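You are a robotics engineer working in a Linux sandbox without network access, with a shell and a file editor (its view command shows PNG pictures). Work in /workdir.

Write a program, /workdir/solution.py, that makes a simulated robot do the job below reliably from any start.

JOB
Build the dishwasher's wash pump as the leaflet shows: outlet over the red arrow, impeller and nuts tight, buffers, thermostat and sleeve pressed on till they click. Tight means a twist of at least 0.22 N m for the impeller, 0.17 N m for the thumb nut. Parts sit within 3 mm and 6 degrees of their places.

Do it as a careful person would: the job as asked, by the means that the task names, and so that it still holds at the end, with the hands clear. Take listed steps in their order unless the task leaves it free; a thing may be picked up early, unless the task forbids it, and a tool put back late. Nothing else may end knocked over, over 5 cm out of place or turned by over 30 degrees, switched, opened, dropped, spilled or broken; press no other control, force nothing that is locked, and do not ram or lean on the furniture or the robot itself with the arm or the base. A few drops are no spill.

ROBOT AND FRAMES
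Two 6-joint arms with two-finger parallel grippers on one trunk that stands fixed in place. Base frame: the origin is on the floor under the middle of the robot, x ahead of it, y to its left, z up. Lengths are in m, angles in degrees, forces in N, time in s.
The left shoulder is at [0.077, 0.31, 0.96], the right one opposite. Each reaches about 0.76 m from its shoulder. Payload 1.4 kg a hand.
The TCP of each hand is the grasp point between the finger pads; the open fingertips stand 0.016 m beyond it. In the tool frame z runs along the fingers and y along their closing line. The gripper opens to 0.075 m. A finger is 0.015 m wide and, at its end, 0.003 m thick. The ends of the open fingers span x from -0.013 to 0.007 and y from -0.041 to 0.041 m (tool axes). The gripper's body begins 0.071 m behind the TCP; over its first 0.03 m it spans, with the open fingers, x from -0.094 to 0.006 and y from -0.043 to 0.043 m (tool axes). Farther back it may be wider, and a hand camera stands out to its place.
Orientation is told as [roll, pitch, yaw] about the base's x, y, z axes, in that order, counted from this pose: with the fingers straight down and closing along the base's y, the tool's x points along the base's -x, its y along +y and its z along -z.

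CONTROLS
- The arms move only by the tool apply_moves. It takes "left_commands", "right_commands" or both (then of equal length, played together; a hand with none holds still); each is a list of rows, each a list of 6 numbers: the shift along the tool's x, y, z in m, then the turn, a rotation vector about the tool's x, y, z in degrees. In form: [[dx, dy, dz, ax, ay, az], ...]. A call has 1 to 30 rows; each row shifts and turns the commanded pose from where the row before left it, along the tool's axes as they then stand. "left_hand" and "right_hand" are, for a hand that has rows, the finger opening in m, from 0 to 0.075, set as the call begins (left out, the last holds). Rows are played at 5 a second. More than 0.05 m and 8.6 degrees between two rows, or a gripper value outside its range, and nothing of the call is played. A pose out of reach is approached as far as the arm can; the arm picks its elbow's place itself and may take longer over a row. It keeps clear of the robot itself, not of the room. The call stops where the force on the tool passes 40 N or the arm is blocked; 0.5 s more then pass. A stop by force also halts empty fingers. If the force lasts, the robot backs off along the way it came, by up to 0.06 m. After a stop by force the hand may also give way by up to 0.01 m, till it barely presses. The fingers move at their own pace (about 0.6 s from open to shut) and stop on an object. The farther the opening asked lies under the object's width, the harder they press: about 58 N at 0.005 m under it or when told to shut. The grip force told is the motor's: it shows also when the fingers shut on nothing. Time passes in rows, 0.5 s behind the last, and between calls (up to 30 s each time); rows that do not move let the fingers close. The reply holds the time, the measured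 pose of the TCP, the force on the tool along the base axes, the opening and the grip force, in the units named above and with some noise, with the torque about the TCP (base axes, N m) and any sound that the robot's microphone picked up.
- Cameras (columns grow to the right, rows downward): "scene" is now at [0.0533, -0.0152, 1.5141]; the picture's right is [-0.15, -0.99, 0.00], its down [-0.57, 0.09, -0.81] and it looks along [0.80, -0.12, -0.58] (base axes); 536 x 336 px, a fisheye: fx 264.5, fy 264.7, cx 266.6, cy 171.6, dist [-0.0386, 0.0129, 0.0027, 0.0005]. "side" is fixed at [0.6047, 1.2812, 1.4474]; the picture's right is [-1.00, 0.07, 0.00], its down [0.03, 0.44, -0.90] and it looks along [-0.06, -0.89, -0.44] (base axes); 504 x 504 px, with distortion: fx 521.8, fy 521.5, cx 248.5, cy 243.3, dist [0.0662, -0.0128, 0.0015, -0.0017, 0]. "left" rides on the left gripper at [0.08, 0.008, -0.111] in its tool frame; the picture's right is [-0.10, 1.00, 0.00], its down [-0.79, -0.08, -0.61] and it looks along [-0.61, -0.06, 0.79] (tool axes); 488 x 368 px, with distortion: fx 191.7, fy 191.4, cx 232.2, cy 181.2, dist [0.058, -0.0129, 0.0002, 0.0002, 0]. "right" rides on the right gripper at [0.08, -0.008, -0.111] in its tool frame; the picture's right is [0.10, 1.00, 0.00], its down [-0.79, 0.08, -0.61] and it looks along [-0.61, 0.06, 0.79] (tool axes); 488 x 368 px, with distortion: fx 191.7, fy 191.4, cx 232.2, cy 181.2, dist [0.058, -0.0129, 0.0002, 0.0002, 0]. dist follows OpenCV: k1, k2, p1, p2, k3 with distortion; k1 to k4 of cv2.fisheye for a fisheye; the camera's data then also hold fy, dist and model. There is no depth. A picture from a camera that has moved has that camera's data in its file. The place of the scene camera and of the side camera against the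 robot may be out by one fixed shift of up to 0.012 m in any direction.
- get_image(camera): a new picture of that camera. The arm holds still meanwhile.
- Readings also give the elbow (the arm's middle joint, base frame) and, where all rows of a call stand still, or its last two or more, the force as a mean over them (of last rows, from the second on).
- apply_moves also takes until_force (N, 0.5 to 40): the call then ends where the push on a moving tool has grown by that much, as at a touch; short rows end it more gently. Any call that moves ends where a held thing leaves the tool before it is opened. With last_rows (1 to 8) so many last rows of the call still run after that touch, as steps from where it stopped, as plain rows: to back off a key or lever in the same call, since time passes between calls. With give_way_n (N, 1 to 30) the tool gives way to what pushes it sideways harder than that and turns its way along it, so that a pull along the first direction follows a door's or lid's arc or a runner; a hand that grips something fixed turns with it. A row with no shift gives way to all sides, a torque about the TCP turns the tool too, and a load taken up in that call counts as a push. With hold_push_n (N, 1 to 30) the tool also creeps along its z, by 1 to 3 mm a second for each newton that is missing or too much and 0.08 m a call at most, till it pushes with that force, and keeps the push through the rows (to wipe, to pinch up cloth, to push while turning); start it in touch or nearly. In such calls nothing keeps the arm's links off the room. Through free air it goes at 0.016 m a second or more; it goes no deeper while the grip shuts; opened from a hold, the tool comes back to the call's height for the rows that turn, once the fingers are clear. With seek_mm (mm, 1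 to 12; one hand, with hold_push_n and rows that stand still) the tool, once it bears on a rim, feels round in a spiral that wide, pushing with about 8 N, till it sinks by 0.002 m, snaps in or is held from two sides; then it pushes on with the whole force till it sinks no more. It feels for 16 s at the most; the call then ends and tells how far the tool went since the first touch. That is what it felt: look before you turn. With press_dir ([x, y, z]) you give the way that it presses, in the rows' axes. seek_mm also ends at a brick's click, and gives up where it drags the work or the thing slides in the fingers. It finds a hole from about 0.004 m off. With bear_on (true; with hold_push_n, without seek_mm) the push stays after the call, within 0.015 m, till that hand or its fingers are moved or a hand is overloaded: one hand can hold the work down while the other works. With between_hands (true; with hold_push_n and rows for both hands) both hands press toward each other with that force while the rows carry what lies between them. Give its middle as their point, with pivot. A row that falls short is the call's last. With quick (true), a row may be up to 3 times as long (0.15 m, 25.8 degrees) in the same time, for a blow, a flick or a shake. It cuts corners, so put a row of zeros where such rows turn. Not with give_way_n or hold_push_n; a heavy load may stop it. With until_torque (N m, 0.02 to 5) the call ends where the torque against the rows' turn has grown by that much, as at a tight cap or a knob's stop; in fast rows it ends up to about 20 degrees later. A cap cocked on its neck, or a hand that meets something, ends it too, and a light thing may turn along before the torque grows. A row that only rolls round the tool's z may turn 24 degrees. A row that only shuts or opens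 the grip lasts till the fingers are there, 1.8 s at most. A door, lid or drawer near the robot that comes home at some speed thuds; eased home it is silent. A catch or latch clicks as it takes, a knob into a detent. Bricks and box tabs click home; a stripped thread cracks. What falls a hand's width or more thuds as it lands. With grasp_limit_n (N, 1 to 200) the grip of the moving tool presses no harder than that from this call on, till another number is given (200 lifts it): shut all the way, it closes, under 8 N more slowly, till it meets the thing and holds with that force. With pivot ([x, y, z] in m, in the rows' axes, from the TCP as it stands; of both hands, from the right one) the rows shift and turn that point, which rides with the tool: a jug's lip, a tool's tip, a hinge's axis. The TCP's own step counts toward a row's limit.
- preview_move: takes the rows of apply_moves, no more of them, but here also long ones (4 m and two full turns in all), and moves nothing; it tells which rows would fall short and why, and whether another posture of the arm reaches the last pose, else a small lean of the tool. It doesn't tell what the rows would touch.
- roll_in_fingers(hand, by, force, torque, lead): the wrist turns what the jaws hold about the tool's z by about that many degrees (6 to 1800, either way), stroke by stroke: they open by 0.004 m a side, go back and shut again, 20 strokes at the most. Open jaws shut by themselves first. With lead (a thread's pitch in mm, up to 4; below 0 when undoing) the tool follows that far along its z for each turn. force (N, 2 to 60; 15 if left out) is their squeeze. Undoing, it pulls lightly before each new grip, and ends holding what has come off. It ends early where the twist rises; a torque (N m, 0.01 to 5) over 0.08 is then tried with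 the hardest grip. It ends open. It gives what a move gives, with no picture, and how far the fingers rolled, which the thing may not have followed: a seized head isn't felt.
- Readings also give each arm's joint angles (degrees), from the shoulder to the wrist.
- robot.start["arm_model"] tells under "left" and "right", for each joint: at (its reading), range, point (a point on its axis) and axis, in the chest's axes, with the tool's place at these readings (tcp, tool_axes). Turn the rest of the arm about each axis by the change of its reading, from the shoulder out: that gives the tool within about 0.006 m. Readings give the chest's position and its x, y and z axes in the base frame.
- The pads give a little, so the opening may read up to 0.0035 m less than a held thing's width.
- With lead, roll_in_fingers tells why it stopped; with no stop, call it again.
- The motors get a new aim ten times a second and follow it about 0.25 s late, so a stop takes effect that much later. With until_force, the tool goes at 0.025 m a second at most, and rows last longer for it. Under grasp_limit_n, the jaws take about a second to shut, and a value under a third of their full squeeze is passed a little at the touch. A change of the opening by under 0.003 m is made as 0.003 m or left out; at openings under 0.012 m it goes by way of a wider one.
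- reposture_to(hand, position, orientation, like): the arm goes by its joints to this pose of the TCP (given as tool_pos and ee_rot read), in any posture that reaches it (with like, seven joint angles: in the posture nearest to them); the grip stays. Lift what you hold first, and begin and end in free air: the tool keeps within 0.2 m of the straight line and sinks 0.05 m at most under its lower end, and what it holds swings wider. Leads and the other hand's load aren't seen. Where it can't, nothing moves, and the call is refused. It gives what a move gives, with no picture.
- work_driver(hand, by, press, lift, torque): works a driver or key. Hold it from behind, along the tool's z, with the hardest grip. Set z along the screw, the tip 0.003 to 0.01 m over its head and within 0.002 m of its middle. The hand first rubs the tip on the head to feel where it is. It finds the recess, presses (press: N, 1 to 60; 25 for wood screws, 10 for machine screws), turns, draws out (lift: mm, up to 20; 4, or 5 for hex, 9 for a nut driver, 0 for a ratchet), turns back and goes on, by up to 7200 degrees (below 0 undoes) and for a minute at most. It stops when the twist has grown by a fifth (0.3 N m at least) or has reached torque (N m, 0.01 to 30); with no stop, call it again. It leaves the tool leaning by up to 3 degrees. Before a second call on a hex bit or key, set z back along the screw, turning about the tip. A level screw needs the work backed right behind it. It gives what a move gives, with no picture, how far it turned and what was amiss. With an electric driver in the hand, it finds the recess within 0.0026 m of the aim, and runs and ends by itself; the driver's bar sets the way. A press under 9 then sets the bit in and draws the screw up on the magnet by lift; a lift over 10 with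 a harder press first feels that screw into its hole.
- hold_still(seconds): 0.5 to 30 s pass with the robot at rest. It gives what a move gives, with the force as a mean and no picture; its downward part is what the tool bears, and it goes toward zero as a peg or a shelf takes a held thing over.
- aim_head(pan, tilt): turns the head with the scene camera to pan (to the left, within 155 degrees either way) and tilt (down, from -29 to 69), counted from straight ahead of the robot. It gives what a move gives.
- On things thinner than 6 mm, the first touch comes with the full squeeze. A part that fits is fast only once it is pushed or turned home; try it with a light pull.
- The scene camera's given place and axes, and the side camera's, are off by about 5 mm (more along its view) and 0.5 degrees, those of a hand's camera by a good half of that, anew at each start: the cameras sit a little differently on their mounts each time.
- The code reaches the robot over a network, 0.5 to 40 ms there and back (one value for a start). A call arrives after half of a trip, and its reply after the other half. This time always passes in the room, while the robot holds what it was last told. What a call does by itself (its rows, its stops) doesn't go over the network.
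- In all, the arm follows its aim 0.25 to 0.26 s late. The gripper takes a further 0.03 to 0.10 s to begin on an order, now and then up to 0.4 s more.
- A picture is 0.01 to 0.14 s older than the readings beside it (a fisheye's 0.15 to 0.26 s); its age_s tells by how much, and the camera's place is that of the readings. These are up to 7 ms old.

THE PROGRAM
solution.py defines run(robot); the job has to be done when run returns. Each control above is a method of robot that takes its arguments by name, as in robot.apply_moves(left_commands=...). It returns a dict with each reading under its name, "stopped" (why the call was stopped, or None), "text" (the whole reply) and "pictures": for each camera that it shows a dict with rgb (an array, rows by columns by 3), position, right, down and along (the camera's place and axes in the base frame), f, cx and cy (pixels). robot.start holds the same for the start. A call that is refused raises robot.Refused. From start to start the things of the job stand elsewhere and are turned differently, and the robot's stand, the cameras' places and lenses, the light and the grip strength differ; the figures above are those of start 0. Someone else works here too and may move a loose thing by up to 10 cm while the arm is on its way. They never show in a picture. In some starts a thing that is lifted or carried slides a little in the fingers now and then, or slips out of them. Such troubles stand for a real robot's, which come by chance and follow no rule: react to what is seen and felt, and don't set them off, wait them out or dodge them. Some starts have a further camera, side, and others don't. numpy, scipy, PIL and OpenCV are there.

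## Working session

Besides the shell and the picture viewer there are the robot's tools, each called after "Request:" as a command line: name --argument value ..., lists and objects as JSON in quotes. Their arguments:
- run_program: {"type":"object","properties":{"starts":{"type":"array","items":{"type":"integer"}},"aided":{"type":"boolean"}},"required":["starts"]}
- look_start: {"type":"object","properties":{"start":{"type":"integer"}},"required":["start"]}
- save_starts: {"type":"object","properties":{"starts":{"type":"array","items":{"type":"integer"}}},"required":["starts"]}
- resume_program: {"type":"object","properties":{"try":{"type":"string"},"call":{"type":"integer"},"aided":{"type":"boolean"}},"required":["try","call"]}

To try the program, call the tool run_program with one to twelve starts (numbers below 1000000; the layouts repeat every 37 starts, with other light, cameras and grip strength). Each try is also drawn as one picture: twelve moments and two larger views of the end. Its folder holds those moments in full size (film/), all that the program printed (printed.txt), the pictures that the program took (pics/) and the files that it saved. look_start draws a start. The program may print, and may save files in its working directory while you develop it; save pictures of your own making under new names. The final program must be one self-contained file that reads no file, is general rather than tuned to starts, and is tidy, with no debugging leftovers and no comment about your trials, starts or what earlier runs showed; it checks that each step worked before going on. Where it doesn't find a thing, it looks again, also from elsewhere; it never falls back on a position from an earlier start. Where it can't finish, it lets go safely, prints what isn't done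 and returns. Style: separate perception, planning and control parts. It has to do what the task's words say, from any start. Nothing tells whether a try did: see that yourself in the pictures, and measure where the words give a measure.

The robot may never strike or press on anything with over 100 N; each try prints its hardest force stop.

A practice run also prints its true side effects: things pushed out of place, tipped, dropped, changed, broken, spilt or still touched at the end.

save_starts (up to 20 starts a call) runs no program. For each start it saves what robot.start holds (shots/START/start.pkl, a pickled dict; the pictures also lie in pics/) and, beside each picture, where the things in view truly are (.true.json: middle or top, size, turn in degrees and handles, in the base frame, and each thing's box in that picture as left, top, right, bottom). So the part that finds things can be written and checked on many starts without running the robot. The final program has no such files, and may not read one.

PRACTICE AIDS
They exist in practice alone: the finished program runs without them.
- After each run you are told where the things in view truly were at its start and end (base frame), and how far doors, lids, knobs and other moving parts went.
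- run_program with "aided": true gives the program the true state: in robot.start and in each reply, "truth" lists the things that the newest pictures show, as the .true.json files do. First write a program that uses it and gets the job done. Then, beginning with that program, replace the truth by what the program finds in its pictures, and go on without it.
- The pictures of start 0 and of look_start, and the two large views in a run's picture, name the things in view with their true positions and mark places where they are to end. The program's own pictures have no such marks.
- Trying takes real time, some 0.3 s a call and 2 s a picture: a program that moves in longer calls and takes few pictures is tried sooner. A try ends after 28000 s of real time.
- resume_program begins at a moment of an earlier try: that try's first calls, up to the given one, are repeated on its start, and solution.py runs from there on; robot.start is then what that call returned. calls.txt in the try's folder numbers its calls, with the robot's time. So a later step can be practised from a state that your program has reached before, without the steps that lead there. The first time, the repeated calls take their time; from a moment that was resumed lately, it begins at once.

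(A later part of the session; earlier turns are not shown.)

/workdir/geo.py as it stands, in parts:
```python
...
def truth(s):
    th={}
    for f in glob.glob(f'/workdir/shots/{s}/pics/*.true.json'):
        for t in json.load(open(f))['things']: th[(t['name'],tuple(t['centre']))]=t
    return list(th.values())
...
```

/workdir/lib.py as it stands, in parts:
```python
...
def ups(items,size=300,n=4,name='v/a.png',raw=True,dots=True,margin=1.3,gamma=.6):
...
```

```bash
cd /workdir; cat src/e_find.py; cat lib.py
```

```text
def find_bench(world, view, cell=6.):
    """Places the bench, and the trays on it, by the two green patches that the head sees."""
    xs, ys = np.arange(0, 1000, cell), np.arange(-900, 900, cell)
    grid = np.stack(np.meshgrid(xs, ys, TABLE_HEIGHT + TRAY_FLOOR, indexing='ij'), -1)[:, :, 0]
    pixels = view.project(transform(inverse(world.pose(view.camera)), grid))
    red, green, blue = np.moveaxis(view.read(view.rgb, pixels), -1, 0)
    greenness = (green - np.maximum(red, blue)) / (green + 10)
    greenness = np.clip((greenness - .02) / .07, 0, 1) * view.contains(pixels)
    patch = np.stack(np.meshgrid(np.arange(-45, 46), np.arange(-85, 86), 0, indexing='ij'), -1)
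    best, found = .2, None
    for turn in np.arange(-20, 21, 2) * DEG:
        points = patch[:, :, 0] @ rotation(Z * turn) * cell
        trays = sum(np.all(abs(points - middle)[..., :2] < TRAY_HALF, axis=-1)
                    for middle in TRAYS.values())
        score = cv2.filter2D(greenness.astype(np.float32), -1, (trays * 2. - 1) / trays.sum(),
                             borderType=cv2.BORDER_CONSTANT)
        i, j = np.unravel_index(score.argmax(), score.shape)
        if score[i, j] > best:
            best, found = score[i, j], pose((xs[i], ys[j], TABLE_HEIGHT), rotation(Z * turn))
    if found is not None:
        world.put(world.bench, None, found, spread(12, 0, 0, 1.5))
        for tray in world.trays:
            world.put(tray, world.bench, pose(TRAYS[tray.name]), spread(4, .05, .02, .5))
        Fitter(world, view).fit(world.trays)
    return found is not None


def resting_ways(name):
    """Groups of poses in which a part may rest over a spot; those of a group differ by a turn."""
    shape = SHAPES[name]
    if name == 'thermostat':
        lying = pose(Z * shape.radius, rotation(Y * 90 * DEG)) @ pose(-Z * PAINT[name][0].height)
        return [[turned(Z * a * DEG) @ lying for a in range(0, 360, 20)], [pose(Z)]]
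    if name == 'gasket':
        return [[pose(Z * GASKET_RAILS)], [pose()]]
    return [[turned(Z * a * DEG) for a in range(0, 360 // shape.folds if shape.folds else 1, 12)]]


class Finder(Fitter):
    """Finds things in one picture, and judges whether they are where they are believed to be."""

    RANGE = 480.

    def pixels_of(self, points):
        return self.view.project(transform(inverse(self.world.pose(self.view.camera)), points))

    def colour_match(self, thing):
        """How well the picture has the thing's colours where they should show."""
        world, view, matches = self.world, self.view, []
        for patch in PAINT.get(thing.name, ()):
            points = transform(world.pose(thing), ring(patch.radius, patch.height))
            pixels = self.pixels_of(points)
            shown = view.contains(pixels) & ~self.hidden(points, world.place(view.camera), thing)
            if shown.sum() > 2:
                matches.append(view.read(view.likeness(patch), pixels[shown][None]).mean())
        return np.mean(matches) if matches else 1.

    def share_in_view(self, thing):
        world = self.world
        cloud = thing.shape.cloud[::len(thing.shape.cloud) // 60 + 1]
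        points, eye = transform(world.pose(thing), cloud), world.place(self.view.camera)
        seen = transform(inverse(world.pose(self.view.camera)), points)
        return np.mean(self.view.contains(self.view.project(seen)) & (seen[:, 2] > .45 * norm(seen))
                       & (norm(seen) < self.RANGE) & ~self.hidden(points, eye, thing))

    def merit(self, thing):
        """Fits a thing with all that rides on it; how believable the result is, from 0 to 1."""
        quality = self.fit(self.world.family(thing)).get(thing, 0)
        return quality * (.4 + .6 * self.colour_match(thing))

    def best_fit(self, thing, guesses, deviation):
        """Tries poses in the room for a thing; the best merit with its pose. Changes nothing."""
        world, before, results = self.world, self.world.snapshot(), [(0, None)]
        for guess in guesses:
            world.lay(thing, guess, deviation)
            merit = self.merit(thing) * min(1, self.share_in_view(thing) + .35)
            results.append((merit, world.pose(thing)))
            world.restore(before)
        return max(results, key=lambda result: result[0])

    def free_spots(self, cell=2.5):
        """Places on the bench and the trays that are in the picture and near enough."""
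        world = self.world
        grid = np.stack(np.meshgrid(np.arange(TABLE_FRONT, LEAFLET_FOOT, cell),
                                    np.arange(-TABLE_SIDE, TABLE_SIDE, cell), 0), -1).reshape(-1, 3)
        spots = transform(world.pose(world.bench), grid)
        seen = transform(inverse(world.pose(self.view.camera)), spots)
        spots = spots[(norm(seen) < self.RANGE) & (seen[:, 2] > .45 * norm(seen))]
        spots = spots[self.view.contains(self.pixels_of(spots))]
        for thing in world.found():
            if thing.name in PAINT and thing.parent is world.bench:
                spots = spots[norm((spots - world.place(thing))[:, :2]) > .8 * thing.shape.radius]
        spots[:, 2] = world.support_height(spots)
        return spots

    def likely_spots(self, name, rest, spots, count):
        """The spots where a part's colour and the edge of its rim show best."""
        view, patch = self.view, PAINT[name][0]
        likeness = cv2.dilate(view.likeness(patch), np.ones((2, 2), np.uint8))
        points = spots[:, None] + transform(rest, ring(patch.radius, patch.height))
        colour = np.zeros(0)
        for batch in np.array_split(points, len(points) // 30000 + 1):
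            colour = np.r_[colour, view.read(likeness, self.pixels_of(batch)).mean(axis=1)]
        chosen = np.argsort(-colour)[:20000]
        chosen = chosen[colour[chosen] > .35]
        spots, score = spots[chosen], colour[chosen]
        if len(spots) and tilt_of(rest) < .1:
            tube = min(SHAPES[name].tubes, key=lambda t: abs(t.top - patch.height)
                       + 9 * (not t.inner <= patch.radius <= t.outer))
            rim = self.pixels_of(spots[:, None] + transform(rest, ring(tube.outer, tube.top, 24)))
            along = np.roll(rim, 1, axis=1) - np.roll(rim, -1, axis=1)
            score = score * view.edge_score(rim, along[..., ::-1] * (1, -1), 1) / 24
        best = []
        while len(best) < count and len(spots) and score.max() > .17:
            best.append(spots[score.argmax()])
            apart = norm(spots - best[-1]) > 12
            spots, score = spots[apart], score[apart]
        return best

    def likely_turns(self, thing, poses):
        """Of poses that differ by a turn, the few that agree best with the picture."""
        world, before, scores = self.world, self.world.snapshot(), []
        for guess in poses if len(poses) > 2 else ():
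            world.lay(thing, guess, np.zeros(6))
            lines = self.linearise(self.sample([thing]), world.state)
            scores.append(self.colour_match(thing) * sum(
                self.view.edge_score(pixels[None], normals, 2)[0] / len(pixels)
                for pixels, normals, *_ in lines))
        world.restore(before)
        return [poses[k] for k in np.argsort(scores)[-2 - len(poses) // 8:]] or poses

    def on_rim(self, thing, place):
        """Could a part at this place be lying partly on a tray's rim?"""
        return abs(self.world.tray_margin(place) - 1.5) < thing.shape.radius + 1.5

    def candidates(self, thing, spots):
        for poses in resting_ways(thing.name):
            for spot in self.likely_spots(thing.name, poses[0], spots, 2 + 2 * PARTS.count(thing.name)):
                guesses = self.likely_turns(thing, [pose(spot) @ rest for rest in poses])
                deviation = spread(3, .3, .3, 8 * (len(poses) > 1))
                merit, there = self.best_fit(thing, guesses, deviation)
                if thing.shape.radius < 25 and self.on_rim(thing, spot):
                    tilted, other = self.best_fit(thing, [raised(g, 3) for g in guesses],
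                                                  deviation + spread(1, 3, 15, 0))
                    if tilted > merit + .05:
                        merit, there, deviation = tilted - .05, other, deviation + spread(1, 3, 10, 0)
                if merit > SEEN:
                    yield merit, thing.name, there, deviation

    def find(self, things):
        """Looks for these lost parts; each place goes to the kind that explains it best."""
        world, spots = self.world, self.free_spots()
        kinds = {thing.name: thing for thing in things}
        found = [c for thing in kinds.values() if len(spots) for c in self.candidates(thing, spots)]
        for merit, name, there, deviation in sorted(found, key=lambda c: -c[0]):
            thing = next((t for t in things if t.name == name and t.parent is None), None)
            if thing and not self.overlaps(SHAPES[name], there):
                before = world.snapshot()
                world.lay(thing, there, deviation)
                if self.merit(thing) * min(1, self.share_in_view(thing) + .35) < SEEN:
                    world.restore(before)
                else:
                    thing.votes = 0.
                    self.check_turn(thing)

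    def shown_values(self, image, thing, points, default):
        """The mean of an image at those of a thing's points that are in sight."""
        world = self.world
        points = transform(world.pose(thing), points)
        pixels = self.pixels_of(points)
        shown = self.view.contains(pixels) & ~self.hidden(points, world.place(self.view.camera))
        return np.mean(np.where(shown, self.view.read(image, pixels[None])[0], default))

    def outlet_score(self, housing):
        """The socket's dark mouth and the outlet's grey tell apart the three turns of the lugs."""
        mouth = ring(2.2, 61.3) + (*SOCKET, 0)
        outlet = transform(OUTLET, [(-13.5, 0, z) for z in np.linspace(56, 72, 6)])
        return (self.shown_values(self.view.likeness(PAINT['housing'][0]), housing, outlet, .6)
                - self.shown_values(self.view.tones[..., 0], housing, mouth, 3.6))

    def check_turn(self, thing):
        """Weighs the turns in which a thing has nearly the same outline, and takes the likeliest."""
        world, local, before = self.world, thing.local, self.world.snapshot()
        if thing.name == 'housing':
            turns, score = [turned(Z * k * 120 * DEG) for k in range(3)], self.outlet_score
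        elif thing.name == 'thermostat' and tilt_of(local) > 60 * DEG:
            body = pose(Z * PAINT[thing.name][0].height)
            turns, score = [pose(), body @ turned(local[2, :3] * np.pi) @ inverse(body)], self.merit
        else:
            return
        scores = []
        for turn in turns:
            thing.local, world.known = local @ turn, {}
            world.loosen(thing, spread(1, 0, 0, 3))
            scores.append(score(thing))
            world.restore(before)
        nearness = min(200 / norm(world.relative(thing, self.view.camera)[:3, 3]), 1.3) ** 2
        votes = .7 * thing.votes + nearness * (np.array(scores) - np.mean(scores))
        note('turns', thing.name, np.array(scores), votes)
        thing.votes, thing.local = np.roll(votes, -votes.argmax()), local @ turns[votes.argmax()]

    def find_motor(self):
        """Looks for the motor all over the mat."""
        world = self.world
        guesses = [world.pose(world.bench) @ pose((x, y, 0))
                   for x in range(-150, 91, 30) for y in range(-90, 91, 30)]
        self.RANGE = np.inf
        merit, there = self.best_fit(world.motor, guesses, spread(12, .05, .02, 5))
        note('motor', merit)
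        if merit > SEEN:
            world.lay(world.motor, there, spread(5, .05, .02, 2))
            self.fit(world.family(world.motor))
        return merit > SEEN

    def overlaps(self, shape, there):
        world, middle = self.world, transform(there, shape.middle)
        local = transform(inverse(world.pose(world.motor)), middle)
        return (world.motor.parent is not None and np.all(abs(local[:2]) < BASE_HALF)) or any(
            norm((transform(world.pose(other), other.shape.middle) - middle)[:2])
            < .8 * (min(shape.radius, 46) + min(other.shape.radius, 46))
            for other in world.parts if other.parent is world.bench)

    def refit(self, thing, merit):
        """Lets a thing that may have been nudged or have slipped settle anew, if that fits better."""
        world, before = self.world, self.world.snapshot()
        if thing.parent is world.bench:
            world.loosen(thing, spread(7, .2, .1, 3 if thing.shape.radius > 40 else 12))
        elif isinstance(thing.parent, Hand):
            world.loosen(thing, SLIDE * 4)
        else:
            world.loosen(thing, spread(1.5, 3, 4, 1))
        better = self.merit(thing)
        if better > max(merit + .08, SEEN):
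            note('refit', thing.name, merit, better, difference(thing.local, dict((t, l) for t, _, l in before[2])[thing]) / np.repeat([1, DEG], 3))
            return better
        world.restore(before)
        return merit

    def update(self, wanted=()):
        """Fits all things in view and looks for the parts that are not where they were.
        Returns the merit of each thing that shows well enough to be judged."""
        world, camera = self.world, self.view.camera
        hand = camera.parent
        if isinstance(hand, Hand) and hand.opening > FULL_OPENING - .5:
            self.fit([hand.fingers])
        shown = [sample.thing for sample in self.sample(world.found())]
        doubts = {thing: world.doubt(thing, camera) for thing in shown}
        resting = [thing for thing in shown if not isinstance(thing.parent, Hand)]
        surest = min((doubts[thing] for thing in resting), default=0)
        anchors = [thing for thing in resting if doubts[thing] < 1.5 * surest + .7]
        quality = self.fit(anchors)
        for thing in sorted(set(shown) - set(anchors), key=doubts.get):
            quality.update(self.fit([thing]))
        merits = {}
        for thing in quality:
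            if self.share_in_view(thing) > (.3 if thing in wanted else .7):
                merits[thing] = quality[thing] * (.4 + .6 * self.colour_match(thing))
                if thing in wanted or merits[thing] < SEEN and thing.parent is world.bench:
                    merits[thing] = self.refit(thing, merits[thing])
                if thing in wanted and not isinstance(thing.parent, Hand):
                    self.check_turn(thing)
        for thing in world.parts:
            if thing.parent is world.bench and thing in merits:
                thing.misses = thing.misses + 1 if merits[thing] < GONE else 0
                if thing.misses > (thing not in wanted):
                    note('lost', thing.name, merits[thing])
                    thing.parent, thing.misses = None, 0
                    self.find([thing])
        return merits


import glob,pickle,json,sys,time
for _f in sorted(glob.glob('/workdir/src/[a-y]_*.py'))+['/workdir/src/dev.py']: exec(compile(open(_f).read(),_f,'exec'))
np.set_printoptions(precision=2,suppress=True,linewidth=200)
from geo import start,truth,save,tile,loadpic
def overlay(world,view,things,box=None,f=3,gamma=.7,flip=True,dots=True):
    im=(255*(view.rgb/255)**gamma).astype(np.uint8);W,H=view.size
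    F=Fitter(world,view);S=F.sample(things);px=np.concatenate([l[0] for l in F.linearise(S,world.state)]) if S else np.zeros((0,2))
    if flip: im=im[::-1,::-1];px=np.array([W-1,H-1])-px
    if box is None: box=(0,0,W,H)
    x0,y0,x1,y1=box;im=cv2.resize(np.ascontiguousarray(im[y0:y1,x0:x1]),None,fx=f,fy=f,interpolation=cv2.INTER_CUBIC)
    if dots:
        for u in (px-[x0,y0]+.5)*f-.5: cv2.circle(im,(int(u[0]*16),int(u[1]*16)),int(5*f+2),(255,0,255),-1,cv2.LINE_AA,4)
    return im
def readlog(d):
    f=open(f'/workdir/runs/{d}/log.pkl','rb');L=[]
    while True:
        try: L.append(pickle.load(f))
        except EOFError: return L
def plot(series,name='v/a.png',n=3,size=(520,360)):
    ims=[];C=[(200,0,0),(0,140,0),(0,0,220),(200,120,0),(160,0,160),(0,150,150),(90,90,90)]*3
    for title,sets in series:
        im=np.full((size[1],size[0],3),255,np.uint8);A=np.concatenate([np.c_[x,y] for x,y in sets]);lo,hi=A.min(0),A.max(0)+1e-9
        f=lambda p:((p-lo)/(hi-lo)*(size[0]-40,-(size[1]-50))+(20,size[1]-20)).astype(int)
        z=f(np.zeros(2));cv2.line(im,(0,int(z[1])),(size[0],int(z[1])),(200,200,200));cv2.line(im,(int(z[0]),0),(int(z[0]),size[1]),(200,200,200))
        for (x,y),c in zip(sets,C):
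            for p in f(np.c_[x,y]): cv2.circle(im,tuple(map(int,p)),2,c,-1)
        cv2.putText(im,f'{title} x[{lo[0]:.2f},{hi[0]:.2f}] y[{lo[1]:.2f},{hi[1]:.2f}]',(4,16),0,.5,(0,0,0));ims.append(im)
    save(name,tile(ims,n))
NAMES={'wash motor':'motor','slinger ring':'slinger','housing gasket':'gasket','pump housing':'housing','motor capacitor':'capacitor','thumb nut':'nut','inlet sleeve':'sleeve','rubber buffer':'buffer'}
def truth_poses(s):
    out=[]
    for t in truth(s%37):
        n=NAMES.get(t['name'],t['name']);c=np.array(t['centre'])*1000;R=rotation(Z*(t['yaw']+90)*DEG)
        if n=='seal plate': c-=R@[10,0,0]
        if n=='housing': c-=R@[10,-7.5,0]
        out.append((n,c,t))
    return out
class Replay:
    def __init__(s,L): s.L=L;s.start=L[0][2]
def replay(d):
    L=readlog(d);w=World(L[0][2]);rig=Rig(Replay(L),w)
    def pics():
        for name,kw,r in L[1:]:
            if name!='get_image': rig.take(r);continue
            rig.robot.get_image=lambda camera:r
            yield kw['camera'],rig.picture(kw['camera'])
    return w,rig,pics()
def crop(w,v,th,size=200,dots=True,things=None,margin=1.5,gamma=.7):
    c=transform(w.relative(th,v.camera),th.shape.middle);u=v.project(c)
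    r=int(np.clip(np.hypot(th.shape.radius,th.shape.height/2)*margin*v.focal[0]/max(c[2],30),12,170));W,H=v.size
    x,y=int(W-1-u[0]),int(H-1-u[1]);x=int(np.clip(x,r,W-r));y=int(np.clip(y,r,H-r));f=size/(2*r)
    im=(255*(v.rgb/255)**gamma).astype(np.uint8)[::-1,::-1];im=cv2.resize(np.ascontiguousarray(im[y-r:y+r,x-r:x+r]),(size,size),interpolation=cv2.INTER_CUBIC)
    F=Fitter(w,v);S=F.sample(things or [th])
    if dots and S:
        for k,l in enumerate(F.linearise(S,w.state)):
            for p in (np.array([W-1,H-1])-l[0]-[x-r,y-r]+.5)*f-.5: cv2.circle(im,(int(p[0]*16),int(p[1]*16)),14,(255,0,255) if S[k].thing is th else (0,255,255),-1,cv2.LINE_AA,4)
    return im
def lags(d):
    L=readlog(d);cmd={h:reported_tool(L[0][2],h) for h in SIGN}
    for n,(name,kw,r) in enumerate(L[1:],1):
        if name=='reposture_to': cmd[kw['hand']]=pose(np.array(kw['position'])*1000,Rotation.from_euler('xyz',kw['orientation'],degrees=True).as_matrix()@FINGERS_DOWN)
        if name!='apply_moves': continue
        for h in SIGN:
            if h+'_commands' in kw:
                for row in kw[h+'_commands']: cmd[h]=cmd[h]@pose(np.array(row[:3])*1000,rotation(np.array(row[3:])*DEG))
                yield n,h,cmd[h],r
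def looks(d):
    L=readlog(d);f=open(f'/workdir/runs/{d}/looks.pkl','rb');w=World(start(int(d.split('start')[1])%37) if 'pictures' not in L[0][2] or len(L[0][2]['pictures'])<3 else L[0][2])
    while True:
        try: n,cam,wanted,a,b=pickle.load(f)
        except EOFError: return
        b['cov']=a['cov'];yield n,w,(lambda:View(L[n][2]['pictures'][cam],w.cameras[cam])),[w.things[k] for k in wanted],a,b
def show(items,size=260,n=6,name='v/a.png',raw=False,margin=1.5):
    ims=[]
    for d,ns in items:
        for k,w,v,wanted,a,b in looks(d):
            if k in ns and wanted:
                load_world(w,b);v=v();th=wanted[0]
                if th.parent is None: load_world(w,a)
                if raw: ims.append(crop(w,v,th,size,False,margin=margin))
                ims.append(crop(w,v,th,size,things=w.found(),margin=margin));cv2.putText(ims[-1],f'{d[9:]}:{k}{v.camera.name[0]}',(3,14),0,.5,(255,255,0))
    save(name,tile(ims,n))
def upright(w,v,th,size=300,margin=1.35,dots=True,gamma=.6,things=None):
    # virtual pinhole looking at the part, its axis up
    C=w.relative(th,v.camera);m=transform(C,th.shape.middle);z=m/norm(m);up=C[:3,2]-z*(C[:3,2]@z);up/=norm(up);x=np.cross(z,up);R=np.c_[x,-up,z]
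    half=np.hypot(th.shape.radius,th.shape.height/2)*margin/norm(m);g=(np.arange(size)+.5)/size*2-1
    rays=np.stack(np.meshgrid(g*half,g*half,1.),-1)[:,:,0]@R.T*100
    im=(255*(np.clip(v.read(v.rgb,v.project(rays),cv2.INTER_CUBIC),0,255)/255)**gamma).astype(np.uint8)
    if dots:
        for S in Fitter(w,v).sample(things or [th]):
            p=transform(w.relative(S.thing,v.camera),S.points)@R
            for u in (p[:,:2]/p[:,2:]/half+1)/2*size-.5: cv2.circle(im,(int(u[0]*16),int(u[1]*16)),14,(255,0,255) if S.thing is th else (0,255,255),-1,cv2.LINE_AA,4)
    cv2.putText(im,f'{size/2/half/norm(m):.1f}px/mm',(3,size-5),0,.4,(255,255,0))
    return im
def ups(items,size=300,n=4,name='v/a.png',raw=True,dots=True,margin=1.3,gamma=.6):
    ims=[]
    for d,ns in items:
        for k,w,v,wanted,a,b in looks(d):
            if k in ns and wanted:
                load_world(w,b);v=v();th=wanted[0]
                if th.parent is None: load_world(w,a)
                for o in [False]*raw+[True]*dots: ims.append(upright(w,v,th,size,margin,o,gamma,w.found()))
                cv2.putText(ims[-1],f'{d[9:]}:{k}{v.camera.name[0]}',(3,14),0,.5,(255,255,0))
    save(name,tile(ims,n))
def spot(w,v,base,p,half=14,size=240,dots=False,gamma=.6):
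    th=Node.__new__(Node);th.name='x';th.parent=base;th.local=pose(np.subtract(p,(0,0,half/2)));th.slots=w.floor.slots;th.shape=Shape([Tube(0,half*.86,0,half)])
    return upright(w,v,th,size,1,dots,gamma,w.found())
def spots(items,p,half=14,size=240,n=6,dots=False,name='v/a.png'):
    ims=[]
    for d,ns in items:
        for k,w,v,wanted,a,b in looks(d):
            if k in ns:
                load_world(w,b);v=v()
                for o in {False,dots}: ims.append(spot(w,v,w.motor,p,half,size,o))
                cv2.putText(ims[-1],f'{d[9:]}:{k}{v.camera.name[0]}',(3,14),0,.5,(255,255,0))
    if name: save(name,tile(ims,n))
    return ims
```

```bash
cd /workdir; awk '$1>=185 && $1<=262' runs/014_start15/notes.txt | cut -c1-150 | grep -v creep | head -90
```

```text
 185  211.6 look right {slinger:0.72}
 187  213.2 look left {slinger:0.60}
 187  213.2 RESULT slinger merit 0.72 [ 0.05 -0.36 -0.39] [ 0.71  1.13 -0.  ] z 51.61
 187  213.2 STEP 4 seal plate 405.54 28.78
 187  213.2 plan seal plate left 11.93 motor lean 36.00
 189  217.6 refit seal plate 0.53 0.65 [-0.41  0.25  0.03 -0.01  0.06  0.28]
 189  217.6 refit gasket 0.14 0.43 [  1.37 -14.41   0.25   0.05   0.02   0.01]
 189  217.6 look left {seal plate:0.65}
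 191  219.0 look left {seal plate:0.55}
 193  221.2 at grip seal plate [ 0.42 -1.35 -0.7 ] [-0.23 -0.16 -0.95]
 194  222.8 gripped seal plate 27.70 43.20
 196  223.9 look left {seal plate:0.47}
 196  223.9 in hand [-1.68  0.16  1.21] [1.21 0.26 1.9 ]
 198  228.3 refit gasket 0.24 0.65 [ 0.37 16.01  0.09 -0.04 -0.03 -0.01]
 198  228.3 look left {seal plate:0.48 motor:0.64}
 199  228.3 look right {seal plate:0.24 motor:0.59}
 199  228.3 brought [-2.28 -0.79  2.16] [ 0.21  0.02 -0.29] ['0.48', '0.24'] ['0.64', '0.59']
 200  230.1 steer 74.10 h 71.78 [ 1.87 -3.38] [-0.61 -1.41 -0.19] [-3.   3.  -0.6]
 201  230.1 look left {seal plate:0.48}
 202  230.1 look right {seal plate:0.27}
 203  231.4 steer 71.10 h 67.38 [ 2.53 -2.19] [-0.81 -1.72  0.03] [-3.6  3.5 -2.1]
 204  232.2 steer 71.10 h 67.48 [ 1.52 -1.38] [-0.8  -1.76  0.22] [-3.1  2.9 -0.8]
 205  232.9 steer 71.10 h 67.54 [ 1.67 -1.02] [-0.87 -1.79  0.22] [-3.   4.9 -1.6]
 206  233.7 steer 71.10 h 68.36 [ 0.78 -0.9 ] [-0.81 -1.68  0.16] [-4.7  3.8 -0.9]
 207  233.7 refit seal plate 0.35 0.46 [-0.32  0.07 -0.11  0.23 -1.04  0.19]
 207  233.7 look left {seal plate:0.46}
 208  233.7 look right {seal plate:0.31}
 209  235.1 steer 68.30 h 67.68 [ 0.14 -0.77] [-0.34  0.32  0.1 ] [-0.2  0.5  0.5]
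 210  236.0 steer 68.30 h 67.59 [-0.43  1.56] [ 0.13  0.34 -0.25] [ 1.7 -1.3  0.5]
 211  236.8 steer 68.30 h 67.05 [1.03 0.11] [-0.27  0.11 -0.26] [ 1.  -0.1 -1.2]
 212  237.6 steer 68.30 h 66.54 [ 0.24 -0.34] [-0.28  0.05 -0.36] [-6.3  5.5 -2.1]
 213  238.5 steer 64.04 h 67.01 [-0.18  1.55] [-0.15  0.13 -0.16] [-0.8  0.7  0.4]
 214  239.4 steer 62.01 h 67.15 [-2.01  1.55] [-0.43  0.48  0.02] [-4.6  5.6 -0.1]
 215  240.8 wiggle 0 h 66.01 at [ 1.88 -0.51] for [0.96 0.  ] pull 1.20 [ 2.11 -3.19  4.9 ]
 216  242.1 wiggle 1 h 66.15 at [ 1.48 -0.83] for [-0.87  0.52] pull 1.48 [ 3.79 -3.21  4.27]
 217  243.4 wiggle 2 h 66.01 at [ 0.58 -2.13] for [ 0.5  -0.95] pull 2.28 [ 3.14 -0.84  5.97]
 218  244.8 wiggle 3 h 65.97 at [2.92 1.03] for [0.06 1.13] pull 2.26 [ 2.34 -4.5   4.42]
 219  246.1 wiggle 4 h 66.20 at [ 0.93 -1.  ] for [-0.67 -0.98] pull 2.43 [0.81 3.05 2.26]
 220  247.4 wiggle 5 h 66.59 at [4.68 2.39] for [1.13 0.52] pull 2.85 [-0.59 -1.76  3.4 ]
 221  248.8 wiggle 6 h 66.32 at [ 2.06 -0.34] for [-1.3   0.14] pull 2.15 [ 3.61 -0.65  3.76]
 222  250.1 wiggle 7 h 66.28 at [ 1.47 -0.94] for [ 1.08 -0.82] pull 3.04 [0.3  4.47 2.16]
 223  251.4 wiggle 8 h 65.99 at [2.86 1.27] for [-0.53  1.32] pull 3.13 [ 3.03 -3.09  4.61]
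 224  252.8 wiggle 9 h 66.44 at [ 1.35 -2.96] for [-0.24 -1.45] pull 3.82 [0.53 4.65 2.11]
 225  254.1 wiggle 10 h 66.30 at [6.71 3.71] for [0.99 1.17] pull 3.88 [ 1.65 -4.42  5.19]
 226  255.4 wiggle 11 h 65.88 at [ 1.78 -2.16] for [-1.51 -0.51] pull 3.27 [2.34 2.49 2.78]
 229  257.3 look left {seal plate:0.41}
 230  257.3 look right {seal plate:0.29}
 231  258.8 steer 71.10 h 74.18 [-1.52  1.24] [ 0.63  0.1  -0.1 ] [ 1.2 -0.5 -2.3]
 232  259.7 steer 71.10 h 74.85 [-0.51  1.13] [ 0.35 -0.2   0.1 ] [-1.1  1.7  0.6]
 233  260.6 steer 71.10 h 71.83 [-0.41 -0.38] [-0.16 -0.33  0.09] [-1.8  0.8 -0.4]
 234  260.6 look left {seal plate:0.42}
 235  260.6 look right {seal plate:0.25}
 236  262.2 steer 68.30 h 67.38 [ 0.76 -1.04] [-0.32 -0.95  0.3 ] [-1.3  1.6  0.9]
 237  263.0 steer 68.30 h 67.62 [-0.11  0.01] [-0.13 -0.96  0.03] [-0.9 -0.1 -0.1]
 238  263.9 steer 65.12 h 67.68 [-0.49  0.59] [-0.06 -0.82  0.05] [-0.7  0.6 -0.6]
 239  264.8 steer 62.68 h 67.28 [-0.52  0.78] [-0.11 -0.91  0.09] [-3.4  4.1  0. ]
 240  266.2 wiggle 0 h 66.32 at [4.39 0.91] for [1.32 0.  ] pull 1.20 [ 1.44 -2.42  3.53]
 241  267.5 wiggle 1 h 66.30 at [3.63 0.39] for [-1.2   0.72] pull 0.35 [ 3.53 -2.22  3.24]
 242  268.8 wiggle 2 h 66.08 at [ 2.54 -1.08] for [ 0.69 -1.3 ] pull 1.79 [0.26 2.82 2.42]
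 243  270.2 wiggle 3 h 65.91 at [3.22 0.23] for [0.08 1.55] pull 2.31 [ 1.2  -1.02  3.  ]
 244  271.5 wiggle 4 h 66.50 at [ 2.08 -1.26] for [-0.92 -1.35] pull 3.24 [0.05 5.86 1.24]
 245  272.8 wiggle 5 h 66.58 at [3.85 4.73] for [1.55 0.72] pull 4.00 [-2.59  1.66  2.78]
 246  274.2 wiggle 6 h 65.62 at [ 1.85 -4.56] for [-1.78  0.19] pull 3.01 [ 4.76 -0.77  1.97]
 247  275.5 wiggle 7 h 65.51 at [ 4.13 -1.16] for [ 1.49 -1.13] pull 2.97 [-1.74 -0.31  1.3 ]
 248  276.8 wiggle 8 h 64.40 at [ 2.99 -1.22] for [-0.72  1.81] pull 3.06 [ 4.05 -2.64  2.58]
 249  277.8 steer 61.90 h 61.69 [-3.61  2.47] [0.31 1.05 0.22] [ 2.6 -1.6  1.8]
 249  277.8 THREADED seal plate
 250  278.7 steer 53.69 h 60.14 [-4.31  2.72] [0.42 1.19 0.08] [-0.7  0.8  1.5]
 251  279.6 steer 52.14 h 59.85 [-4.51  2.83] [ 0.55  1.17 -0.02] [-1.1  2.7  2.6]
 252  281.0 wiggle 0 h 58.99 at [ 3.97 -2.93] for [0.96 0.  ] pull 1.20 [-0.85  2.16  1.56]
 253  282.3 wiggle 1 h 58.35 at [ 4.04 -2.  ] for [-0.87  0.52] pull 2.45 [0.54 1.32 1.78]
 254  283.7 wiggle 2 h 57.64 at [ 2.85 -2.81] for [ 0.5  -0.95] pull 4.00 [ 4.73 -1.37  2.87]
 255  284.6 steer 49.64 h 56.54 [-3.77  5.49] [1.08 1.06 0.13] [2.3 0.7 2.2]
 256  285.5 steer 48.54 h 55.72 [-4.7   5.14] [ 0.83  1.6  -0.23] [-0.4  2.3  1.2]
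 257  286.5 steer 47.72 h 56.16 [-4.87  5.24] [ 0.69  1.8  -0.16] [ 1.8 -1.9  1.3]
 258  287.8 wiggle 0 h 54.97 at [ 5.55 -4.09] for [0.96 0.  ] pull 1.20 [-0.43  0.13  1.  ]
 259  289.1 wiggle 1 h 52.46 at [ 4.56 -3.03] for [-0.87  0.52] pull 3.01 [ 2.22 -0.4   1.11]
 260  290.1 steer 44.46 h 47.09 [-5.22  4.27] [ 0.78  1.09 -0.57] [ 2.4 -0.3  0.8]
 261  291.0 steer 39.09 h 45.79 [-5.04  3.97] [ 0.77  1.08 -0.58] [ 2.5 -1.   1.7]
 262  291.9 steer 37.79 h 43.62 [-5.33  3.86] [ 0.98  1.3  -0.59] [ 3.3 -4.1  0.7]
```

```bash
cd /workdir; export OMP_NUM_THREADS=1 OPENBLAS_NUM_THREADS=1; grep -E "look.*seal plate" runs/014_start15/notes.txt | cut -c1-100 | head -30
```

```text
 189  217.6 look left {seal plate:0.65}
 191  219.0 look left {seal plate:0.55}
 196  223.9 look left {seal plate:0.47}
 198  228.3 look left {seal plate:0.48 motor:0.64}
 199  228.3 look right {seal plate:0.24 motor:0.59}
 201  230.1 look left {seal plate:0.48}
 202  230.1 look right {seal plate:0.27}
 207  233.7 look left {seal plate:0.46}
 208  233.7 look right {seal plate:0.31}
 229  257.3 look left {seal plate:0.41}
 230  257.3 look right {seal plate:0.29}
 234  260.6 look left {seal plate:0.42}
 235  260.6 look right {seal plate:0.25}
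 281  313.9 look left {seal plate:0.14}
 282  313.9 look right {seal plate:0.18}
 284  315.8 look left {seal plate:0.16}
 285  315.8 look right {seal plate:0.19}
 287  318.1 look left {seal plate:0.18}
 290  328.1 look right {seal plate:0.18}
```

```bash
cd /workdir; export OMP_NUM_THREADS=1 OPENBLAS_NUM_THREADS=1; cat > t1.py <<'E'
from lib import *
ups([('014_start15',[191,196,198,199,234,235])],size=400,n=4,margin=1.25)
E
python t1.py
```

```text
(no output)
```

View /workdir/v/a.png

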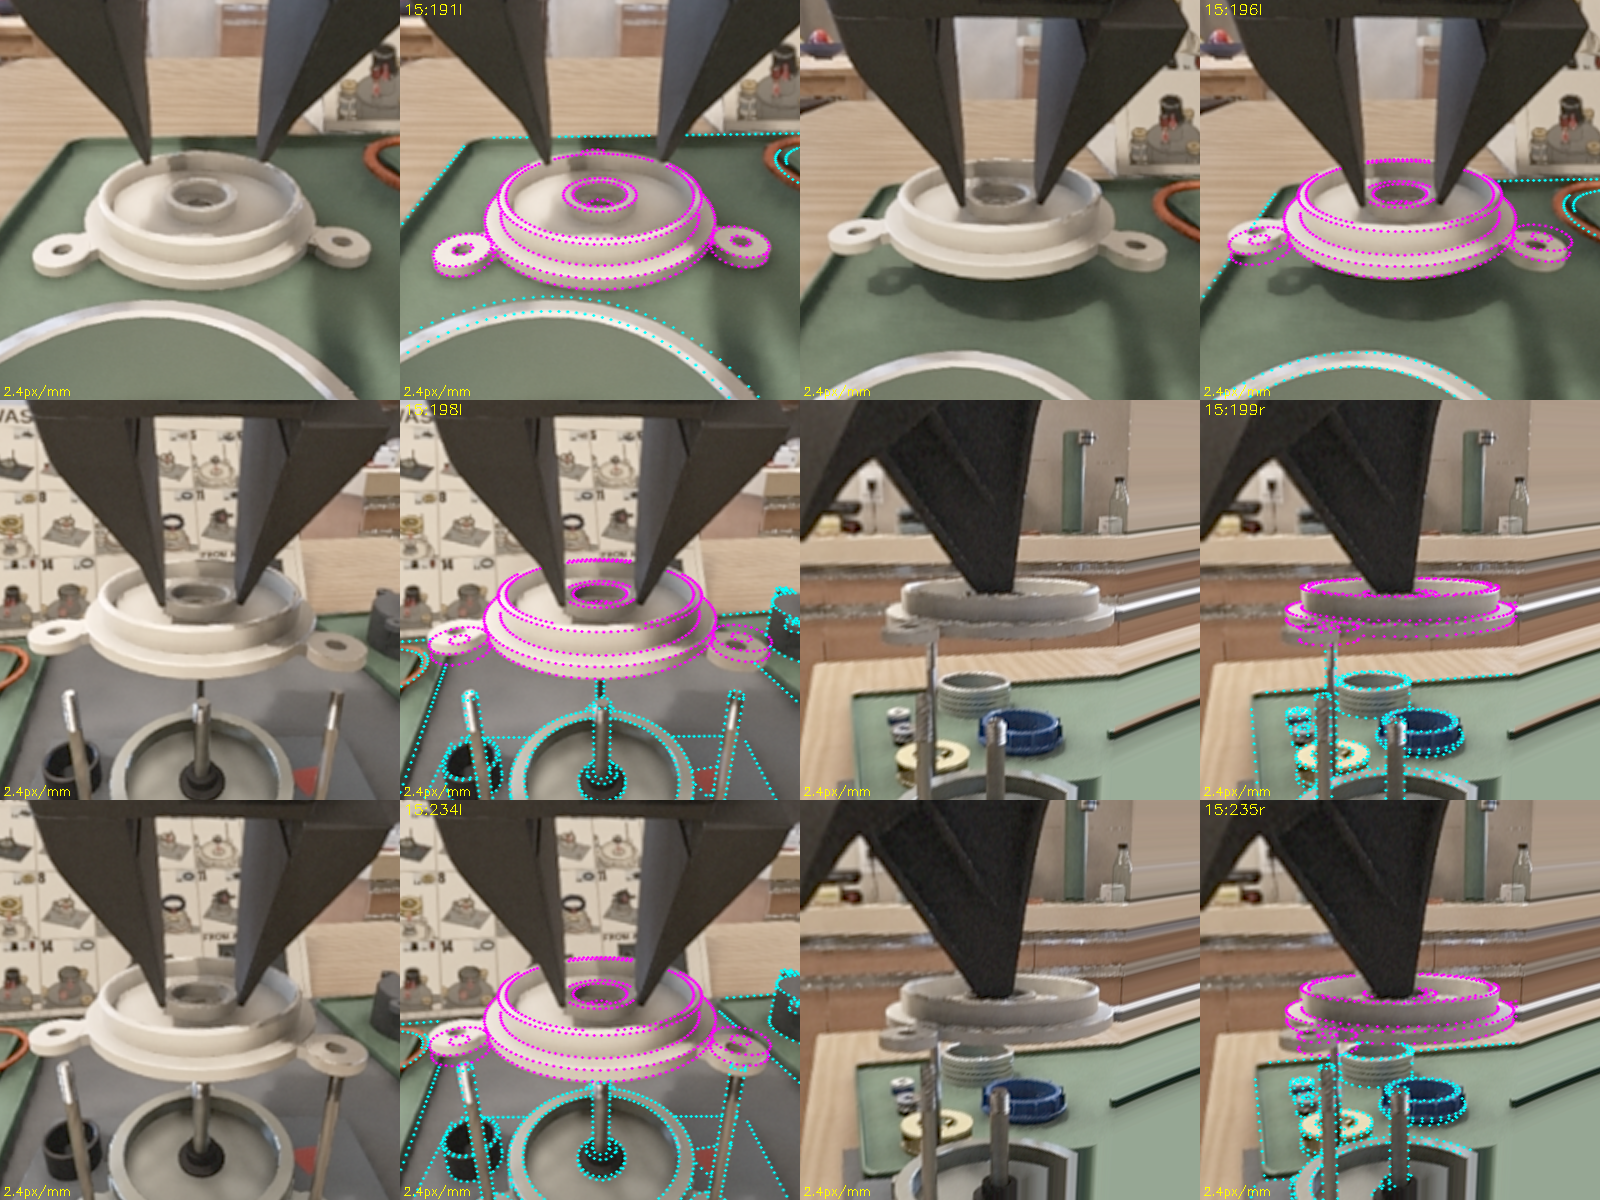

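```bash
cd /workdir; for s in 3 9; do echo == $s; grep -E "turns housing|housing" runs/014_start$s/notes.txt | cut -c1-130 | head -44; done
```

```text
== 3
   9   11.5 turns housing [-2.88 -3.77 -3.58] [ 0.12 -0.08 -0.04]
 163  177.8 STEP 11 housing 311.01 31.34
 163  177.8 plan housing right 14.02 motor lean 36.00
 165  180.7 turns housing [-3.53 -3.12 -3.89] [ 0.06  0.29 -0.35]
 165  180.7 look right {housing:0.44}
 167  182.1 turns housing [-3.85 -3.89 -3.56] [ 0.12 -0.37  0.26]
 167  182.1 look right {housing:0.43}
 169  183.8 turns housing [-2.38 -3.23 -3.07] [ 0.52 -0.14 -0.38]
 169  183.8 look right {housing:0.46}
 169  183.8 plan housing right 14.03 motor lean 36.00
 171  185.6 turns housing [-3.45 -3.12 -4.01] [ 0.43  0.25 -0.68]
 171  185.6 look right {housing:0.46}
 173  186.9 turns housing [-3.64 -4.11 -3.5 ] [ 0.42 -0.2  -0.22]
 173  186.9 look right {housing:0.42}
 177  190.7 at grip housing [1.36 0.22 0.57] [ 1.07  0.14 -1.95]
 178  192.1 gripped housing 29.40 49.50
 180  193.2 look right {housing:0.34}
 182  198.3 look left {housing:0.59 motor:0.57}
 183  198.3 look right {housing:0.31 motor:-1.00}
 188  202.9 look left {housing:0.53}
 189  202.9 look right {housing:0.33}
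 192  205.3 look left {housing:0.54}
 193  205.3 look right {housing:0.35}
 202  214.1 THREADED housing
 209  220.4 turns housing [-4.09 -3.65 -3.5 ] [ 0.09 -0.09 -0.  ]
 209  220.4 look left {housing:0.47}
 210  220.4 turns housing [-2.74 -4.21 -3.12] [ 0.68 -0.92  0.24]
 210  220.4 look right {housing:0.43}
 212  222.6 turns housing [-4.11 -3.67 -3.52] [ 0.28 -0.59  0.31]
 212  222.6 look left {housing:0.45}
 213  222.6 turns housing [-4.09 -2.21 -3.39] [-0.33  0.84 -0.52]
 213  222.6 look right {housing:0.50}
 213  222.6 RESULT housing merit 0.50 [0.75 0.32 1.42] [  0.31  -0.36 119.89] z 71.92
 213  222.6 plan housing left 13.21 motor lean 29.00
 216  231.3 turns housing [-3.4  -3.82 -4.1 ] [ 0.91 -0.4  -0.51]
 216  231.3 look left {housing:0.45}
 218  233.1 turns housing [-2.39 -3.49 -4.09] [ 1.17 -0.38 -0.8 ]
 218  233.1 look left {housing:0.38}
 218  233.1 plan housing left 17.95 motor lean 22.00
 220  237.1 turns housing [-2.57 -3.01 -3.23] [ 1.11 -0.32 -0.79]
 220  237.1 look left {housing:0.47}
 222  238.5 turns housing [-2.82 -3.   -3.21] [ 0.96 -0.22 -0.74]
 222  238.5 look left {housing:0.45}
 227  243.1 at grip housing [-0.59  0.02  0.68] [-0.81  0.12  1.63]
== 9
   9   12.5 turns housing [-3.3  -4.43 -3.72] [ 0.12 -0.14  0.02]
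 362  396.5 STEP 11 housing 666.71 61.67
 362  396.5 plan housing right 13.78 motor lean 36.00
 364  399.3 turns housing [-3.94 -4.61 -4.22] [ 0.35 -0.4   0.05]
 364  399.3 look right {housing:0.54}
 366  400.7 turns housing [-4.14 -4.15 -4.42] [ 0.33 -0.19 -0.14]
 366  400.7 look right {housing:0.49}
 373  407.1 at grip housing [ 1.14 -1.36  1.87] [ 0.32  0.   -3.4 ]
 374  408.5 gripped housing 28.80 47.10
 376  409.6 look right {housing:0.49}
 378  414.5 look left {housing:0.52 motor:0.61}
 379  414.5 look right {housing:0.43 motor:-1.00}
 384  419.1 look left {housing:0.53}
 385  419.1 look right {housing:0.38}
 390  422.6 look left {housing:0.48}
 391  422.6 look right {housing:0.36}
 399  430.7 THREADED housing
 406  436.9 turns housing [-4.1  -3.63 -3.51] [ 0.02 -0.06  0.05]
 406  436.9 look left {housing:0.50}
 407  436.9 turns housing [-3.66 -3.2  -3.76] [-0.09  0.36 -0.27]
 407  436.9 look right {housing:0.44}
 409  438.9 turns housing [-4.17 -3.64 -3.57] [ 0.02 -0.1   0.08]
 409  438.9 look left {housing:0.45}
 410  438.9 turns housing [-4.51 -2.81 -4.61] [-0.29  0.77 -0.48]
 410  438.9 look right {housing:0.52}
 410  438.9 RESULT housing merit 0.52 [0.74 0.03 1.38] [  0.44  -0.37 120.12] z 71.88
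 410  438.9 plan housing left 13.33 motor lean 29.00
 413  447.5 turns housing [-3.39 -3.82 -4.06] [ 0.84 -0.39 -0.45]
 413  447.5 look left {housing:0.45}
 414  447.5 turns housing [-3.34 -3.81 -4.06] [ 0.92 -0.33 -0.58]
 414  447.5 look left {housing:0.45}
 414  447.5 plan housing left 17.99 motor lean 22.00
 416  451.9 turns housing [-2.53 -2.89 -3.25] [ 0.92 -0.23 -0.69]
 416  451.9 look left {housing:0.50}
 418  453.2 turns housing [-2.45 -2.95 -3.34] [ 1.06 -0.19 -0.87]
 418  453.2 look left {housing:0.48}
 425  459.3 at grip housing [-0.6   0.11  1.64] [-0.59  1.15  0.  ]
 426  460.6 gripped housing 28.80 46.80
 428  461.9 look left {housing:0.50}
 430  467.1 look left {housing:0.52 motor:-1.00}
 431  467.1 look right {housing:0.42 motor:-1.00}
 437  472.2 look left {housing:0.45}
 438  472.2 look right {housing:0.30}
 441  474.3 look left {housing:0.45}
```

```bash
cd /workdir; export OMP_NUM_THREADS=1 OPENBLAS_NUM_THREADS=1; cat > t1.py <<'E'
from lib import *
ups([('014_start3',[165,167,169,182,213]),('014_start9',[364,366,378,410,418])],size=320,n=5,margin=1.15,dots=False,gamma=.5)
E
python t1.py
```

```text
(no output)
```

View /workdir/v/a.png

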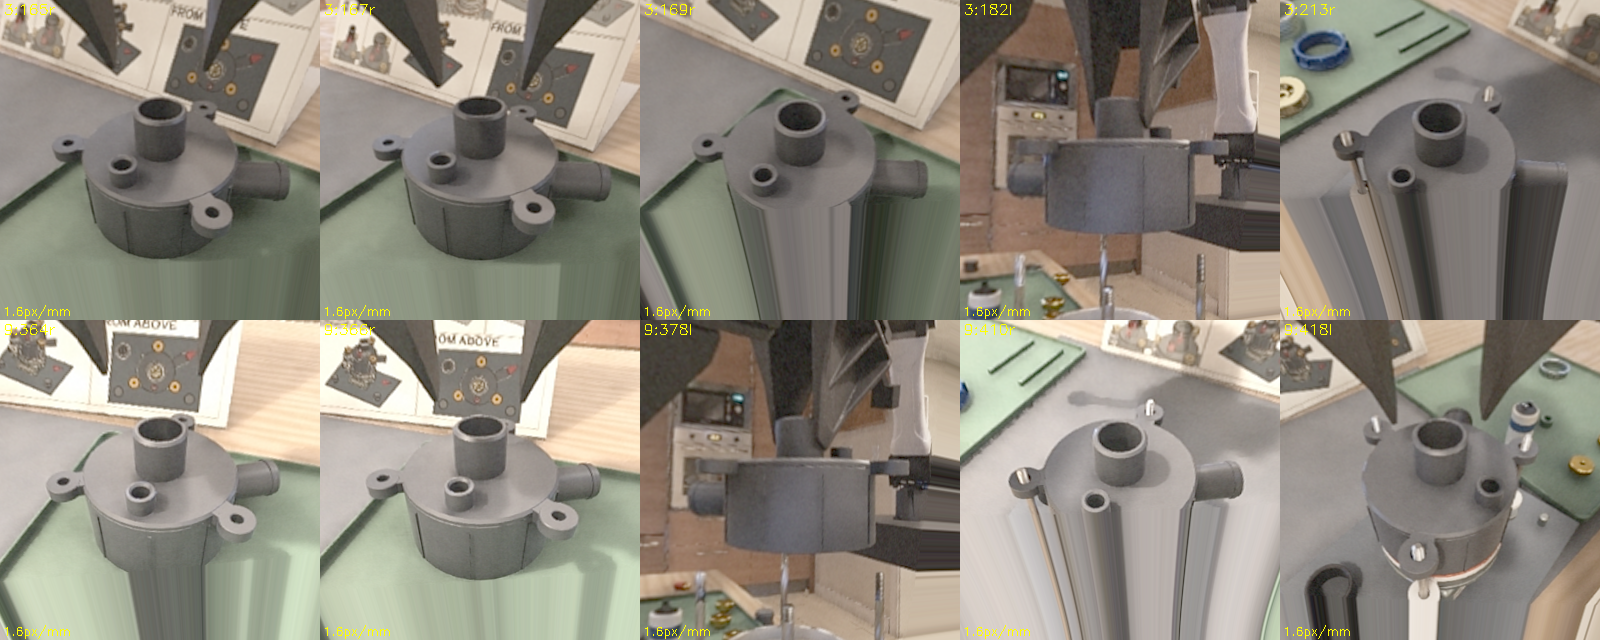

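```bash
cd /workdir; export OMP_NUM_THREADS=1 OPENBLAS_NUM_THREADS=1; ls runs | tr '\n' ' '; ls runs/*/looks.pkl | wc -l; cat det1.py | head -40; python - <<'E'
from lib import *
print([t for t in truth(3) if 'hous' in t['name']])
E
```

```text
003_start1 004_start1 005_start1 006_start1 007_start2 007_start3 008_start11 008_start15 008_start20 008_start22 008_start29 008_start31 008_start33 008_start8 009_start15 009_start2 009_start29 009_start3 010_start15 010_start2 010_start29 010_start3 011_start15 011_start21 011_start3 011_start4 011_start7 012_start15 012_start2 012_start3 012_start7 013_start15 013_start4 013_start9 014_start15 014_start2 014_start3 014_start7 014_start9 25
from lib import *
ims=[]
DS=['007_start2','007_start3']+[f'008_start{s}' for s in (31,22,8,15,29,11,33,20)]
for d in DS[int(sys.argv[1])::int(sys.argv[2])]:
    s=int(d.split('start')[1]);w,rig,pics=replay(d);fn={h:Node(w,'f',w.hands[h],pose(),np.zeros(6),finger_outline(h)) for h in SIGN};log=[];t0=time.time()
    for h in SIGN: Fitter(w,View(rig.robot.start['pictures'][h],w.cameras[h])).fit([fn[h]])
    n=0;cnt=[];V=[]
    for h,v in pics:
        F=Finder(w,v)
        if h=='scene':
            find_bench(w,v);w.put(w.motor,w.bench,pose(),spread(14,.05,.02,2));qm=F.fit([w.motor]);continue
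        n+=1
        if n>8: break
        F.fit([fn[h]]);F.fit(w.trays)
        for t in w.found()[3:]: F.fit([t])
        F.find([t for t in w.parts if t.parent is None]);cnt.append(len(w.found())-3)
        if n in(1,2): V.append(overlay(w,v,w.found(),(60,120,428,368),1.3))
    T=truth_poses(s);mt=[c for nm,c,t in T if nm=='motor'][0]
    P=[(t.name,transform(w.pose(t),t.shape.middle)) for t in w.parts if t.parent is not None]
    A=[];B=[];bad=[]
    for nm,p in P:
        c=[c for n2,c,t in T if n2==nm]
        if c: A.append(p);B.append(min(c,key=lambda c:norm(c-p)))
    A=np.array(A);B=np.array(B);names=[nm for nm,p in P if any(n2==nm for n2,_,_ in T)];k=norm(A-B)<30
    R=Rotation.align_vectors((B[k]-B[k].mean(0))*[1,1,0],(A[k]-A[k].mean(0))*[1,1,0])[0].as_matrix();E=(A-A[k].mean(0))@R.T+B[k].mean(0)-B
    print(s,cnt,'motor q',list(qm.values()),'missing',[t.name for t in w.parts if t.parent is None],'bad',[(nm,e.round(1)) for nm,e in zip(names,E) if norm(e)>3],'med',np.median(norm(E)).round(2),round(time.time()-t0));ims+=V
save(f'v/a{sys.argv[1]}.png',tile(ims,4))
[{'name': 'housing gasket', 'centre': [0.658, 0.288, 0.754], 'size': [0.091, 0.091, 0.004], 'yaw': -90.0, 'tilt': 0, 'foot_top_z': [0.752, 0.756], 'box': [188, 223, 204, 244]}, {'name': 'pump housing', 'centre': [0.648, -0.178, 0.781], 'size': [0.132, 0.112, 0.074], 'yaw': -90.0, 'tilt': 0, 'foot_top_z': [0.744, 0.818], 'box': [-11, 226, 52, 264]}]
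```

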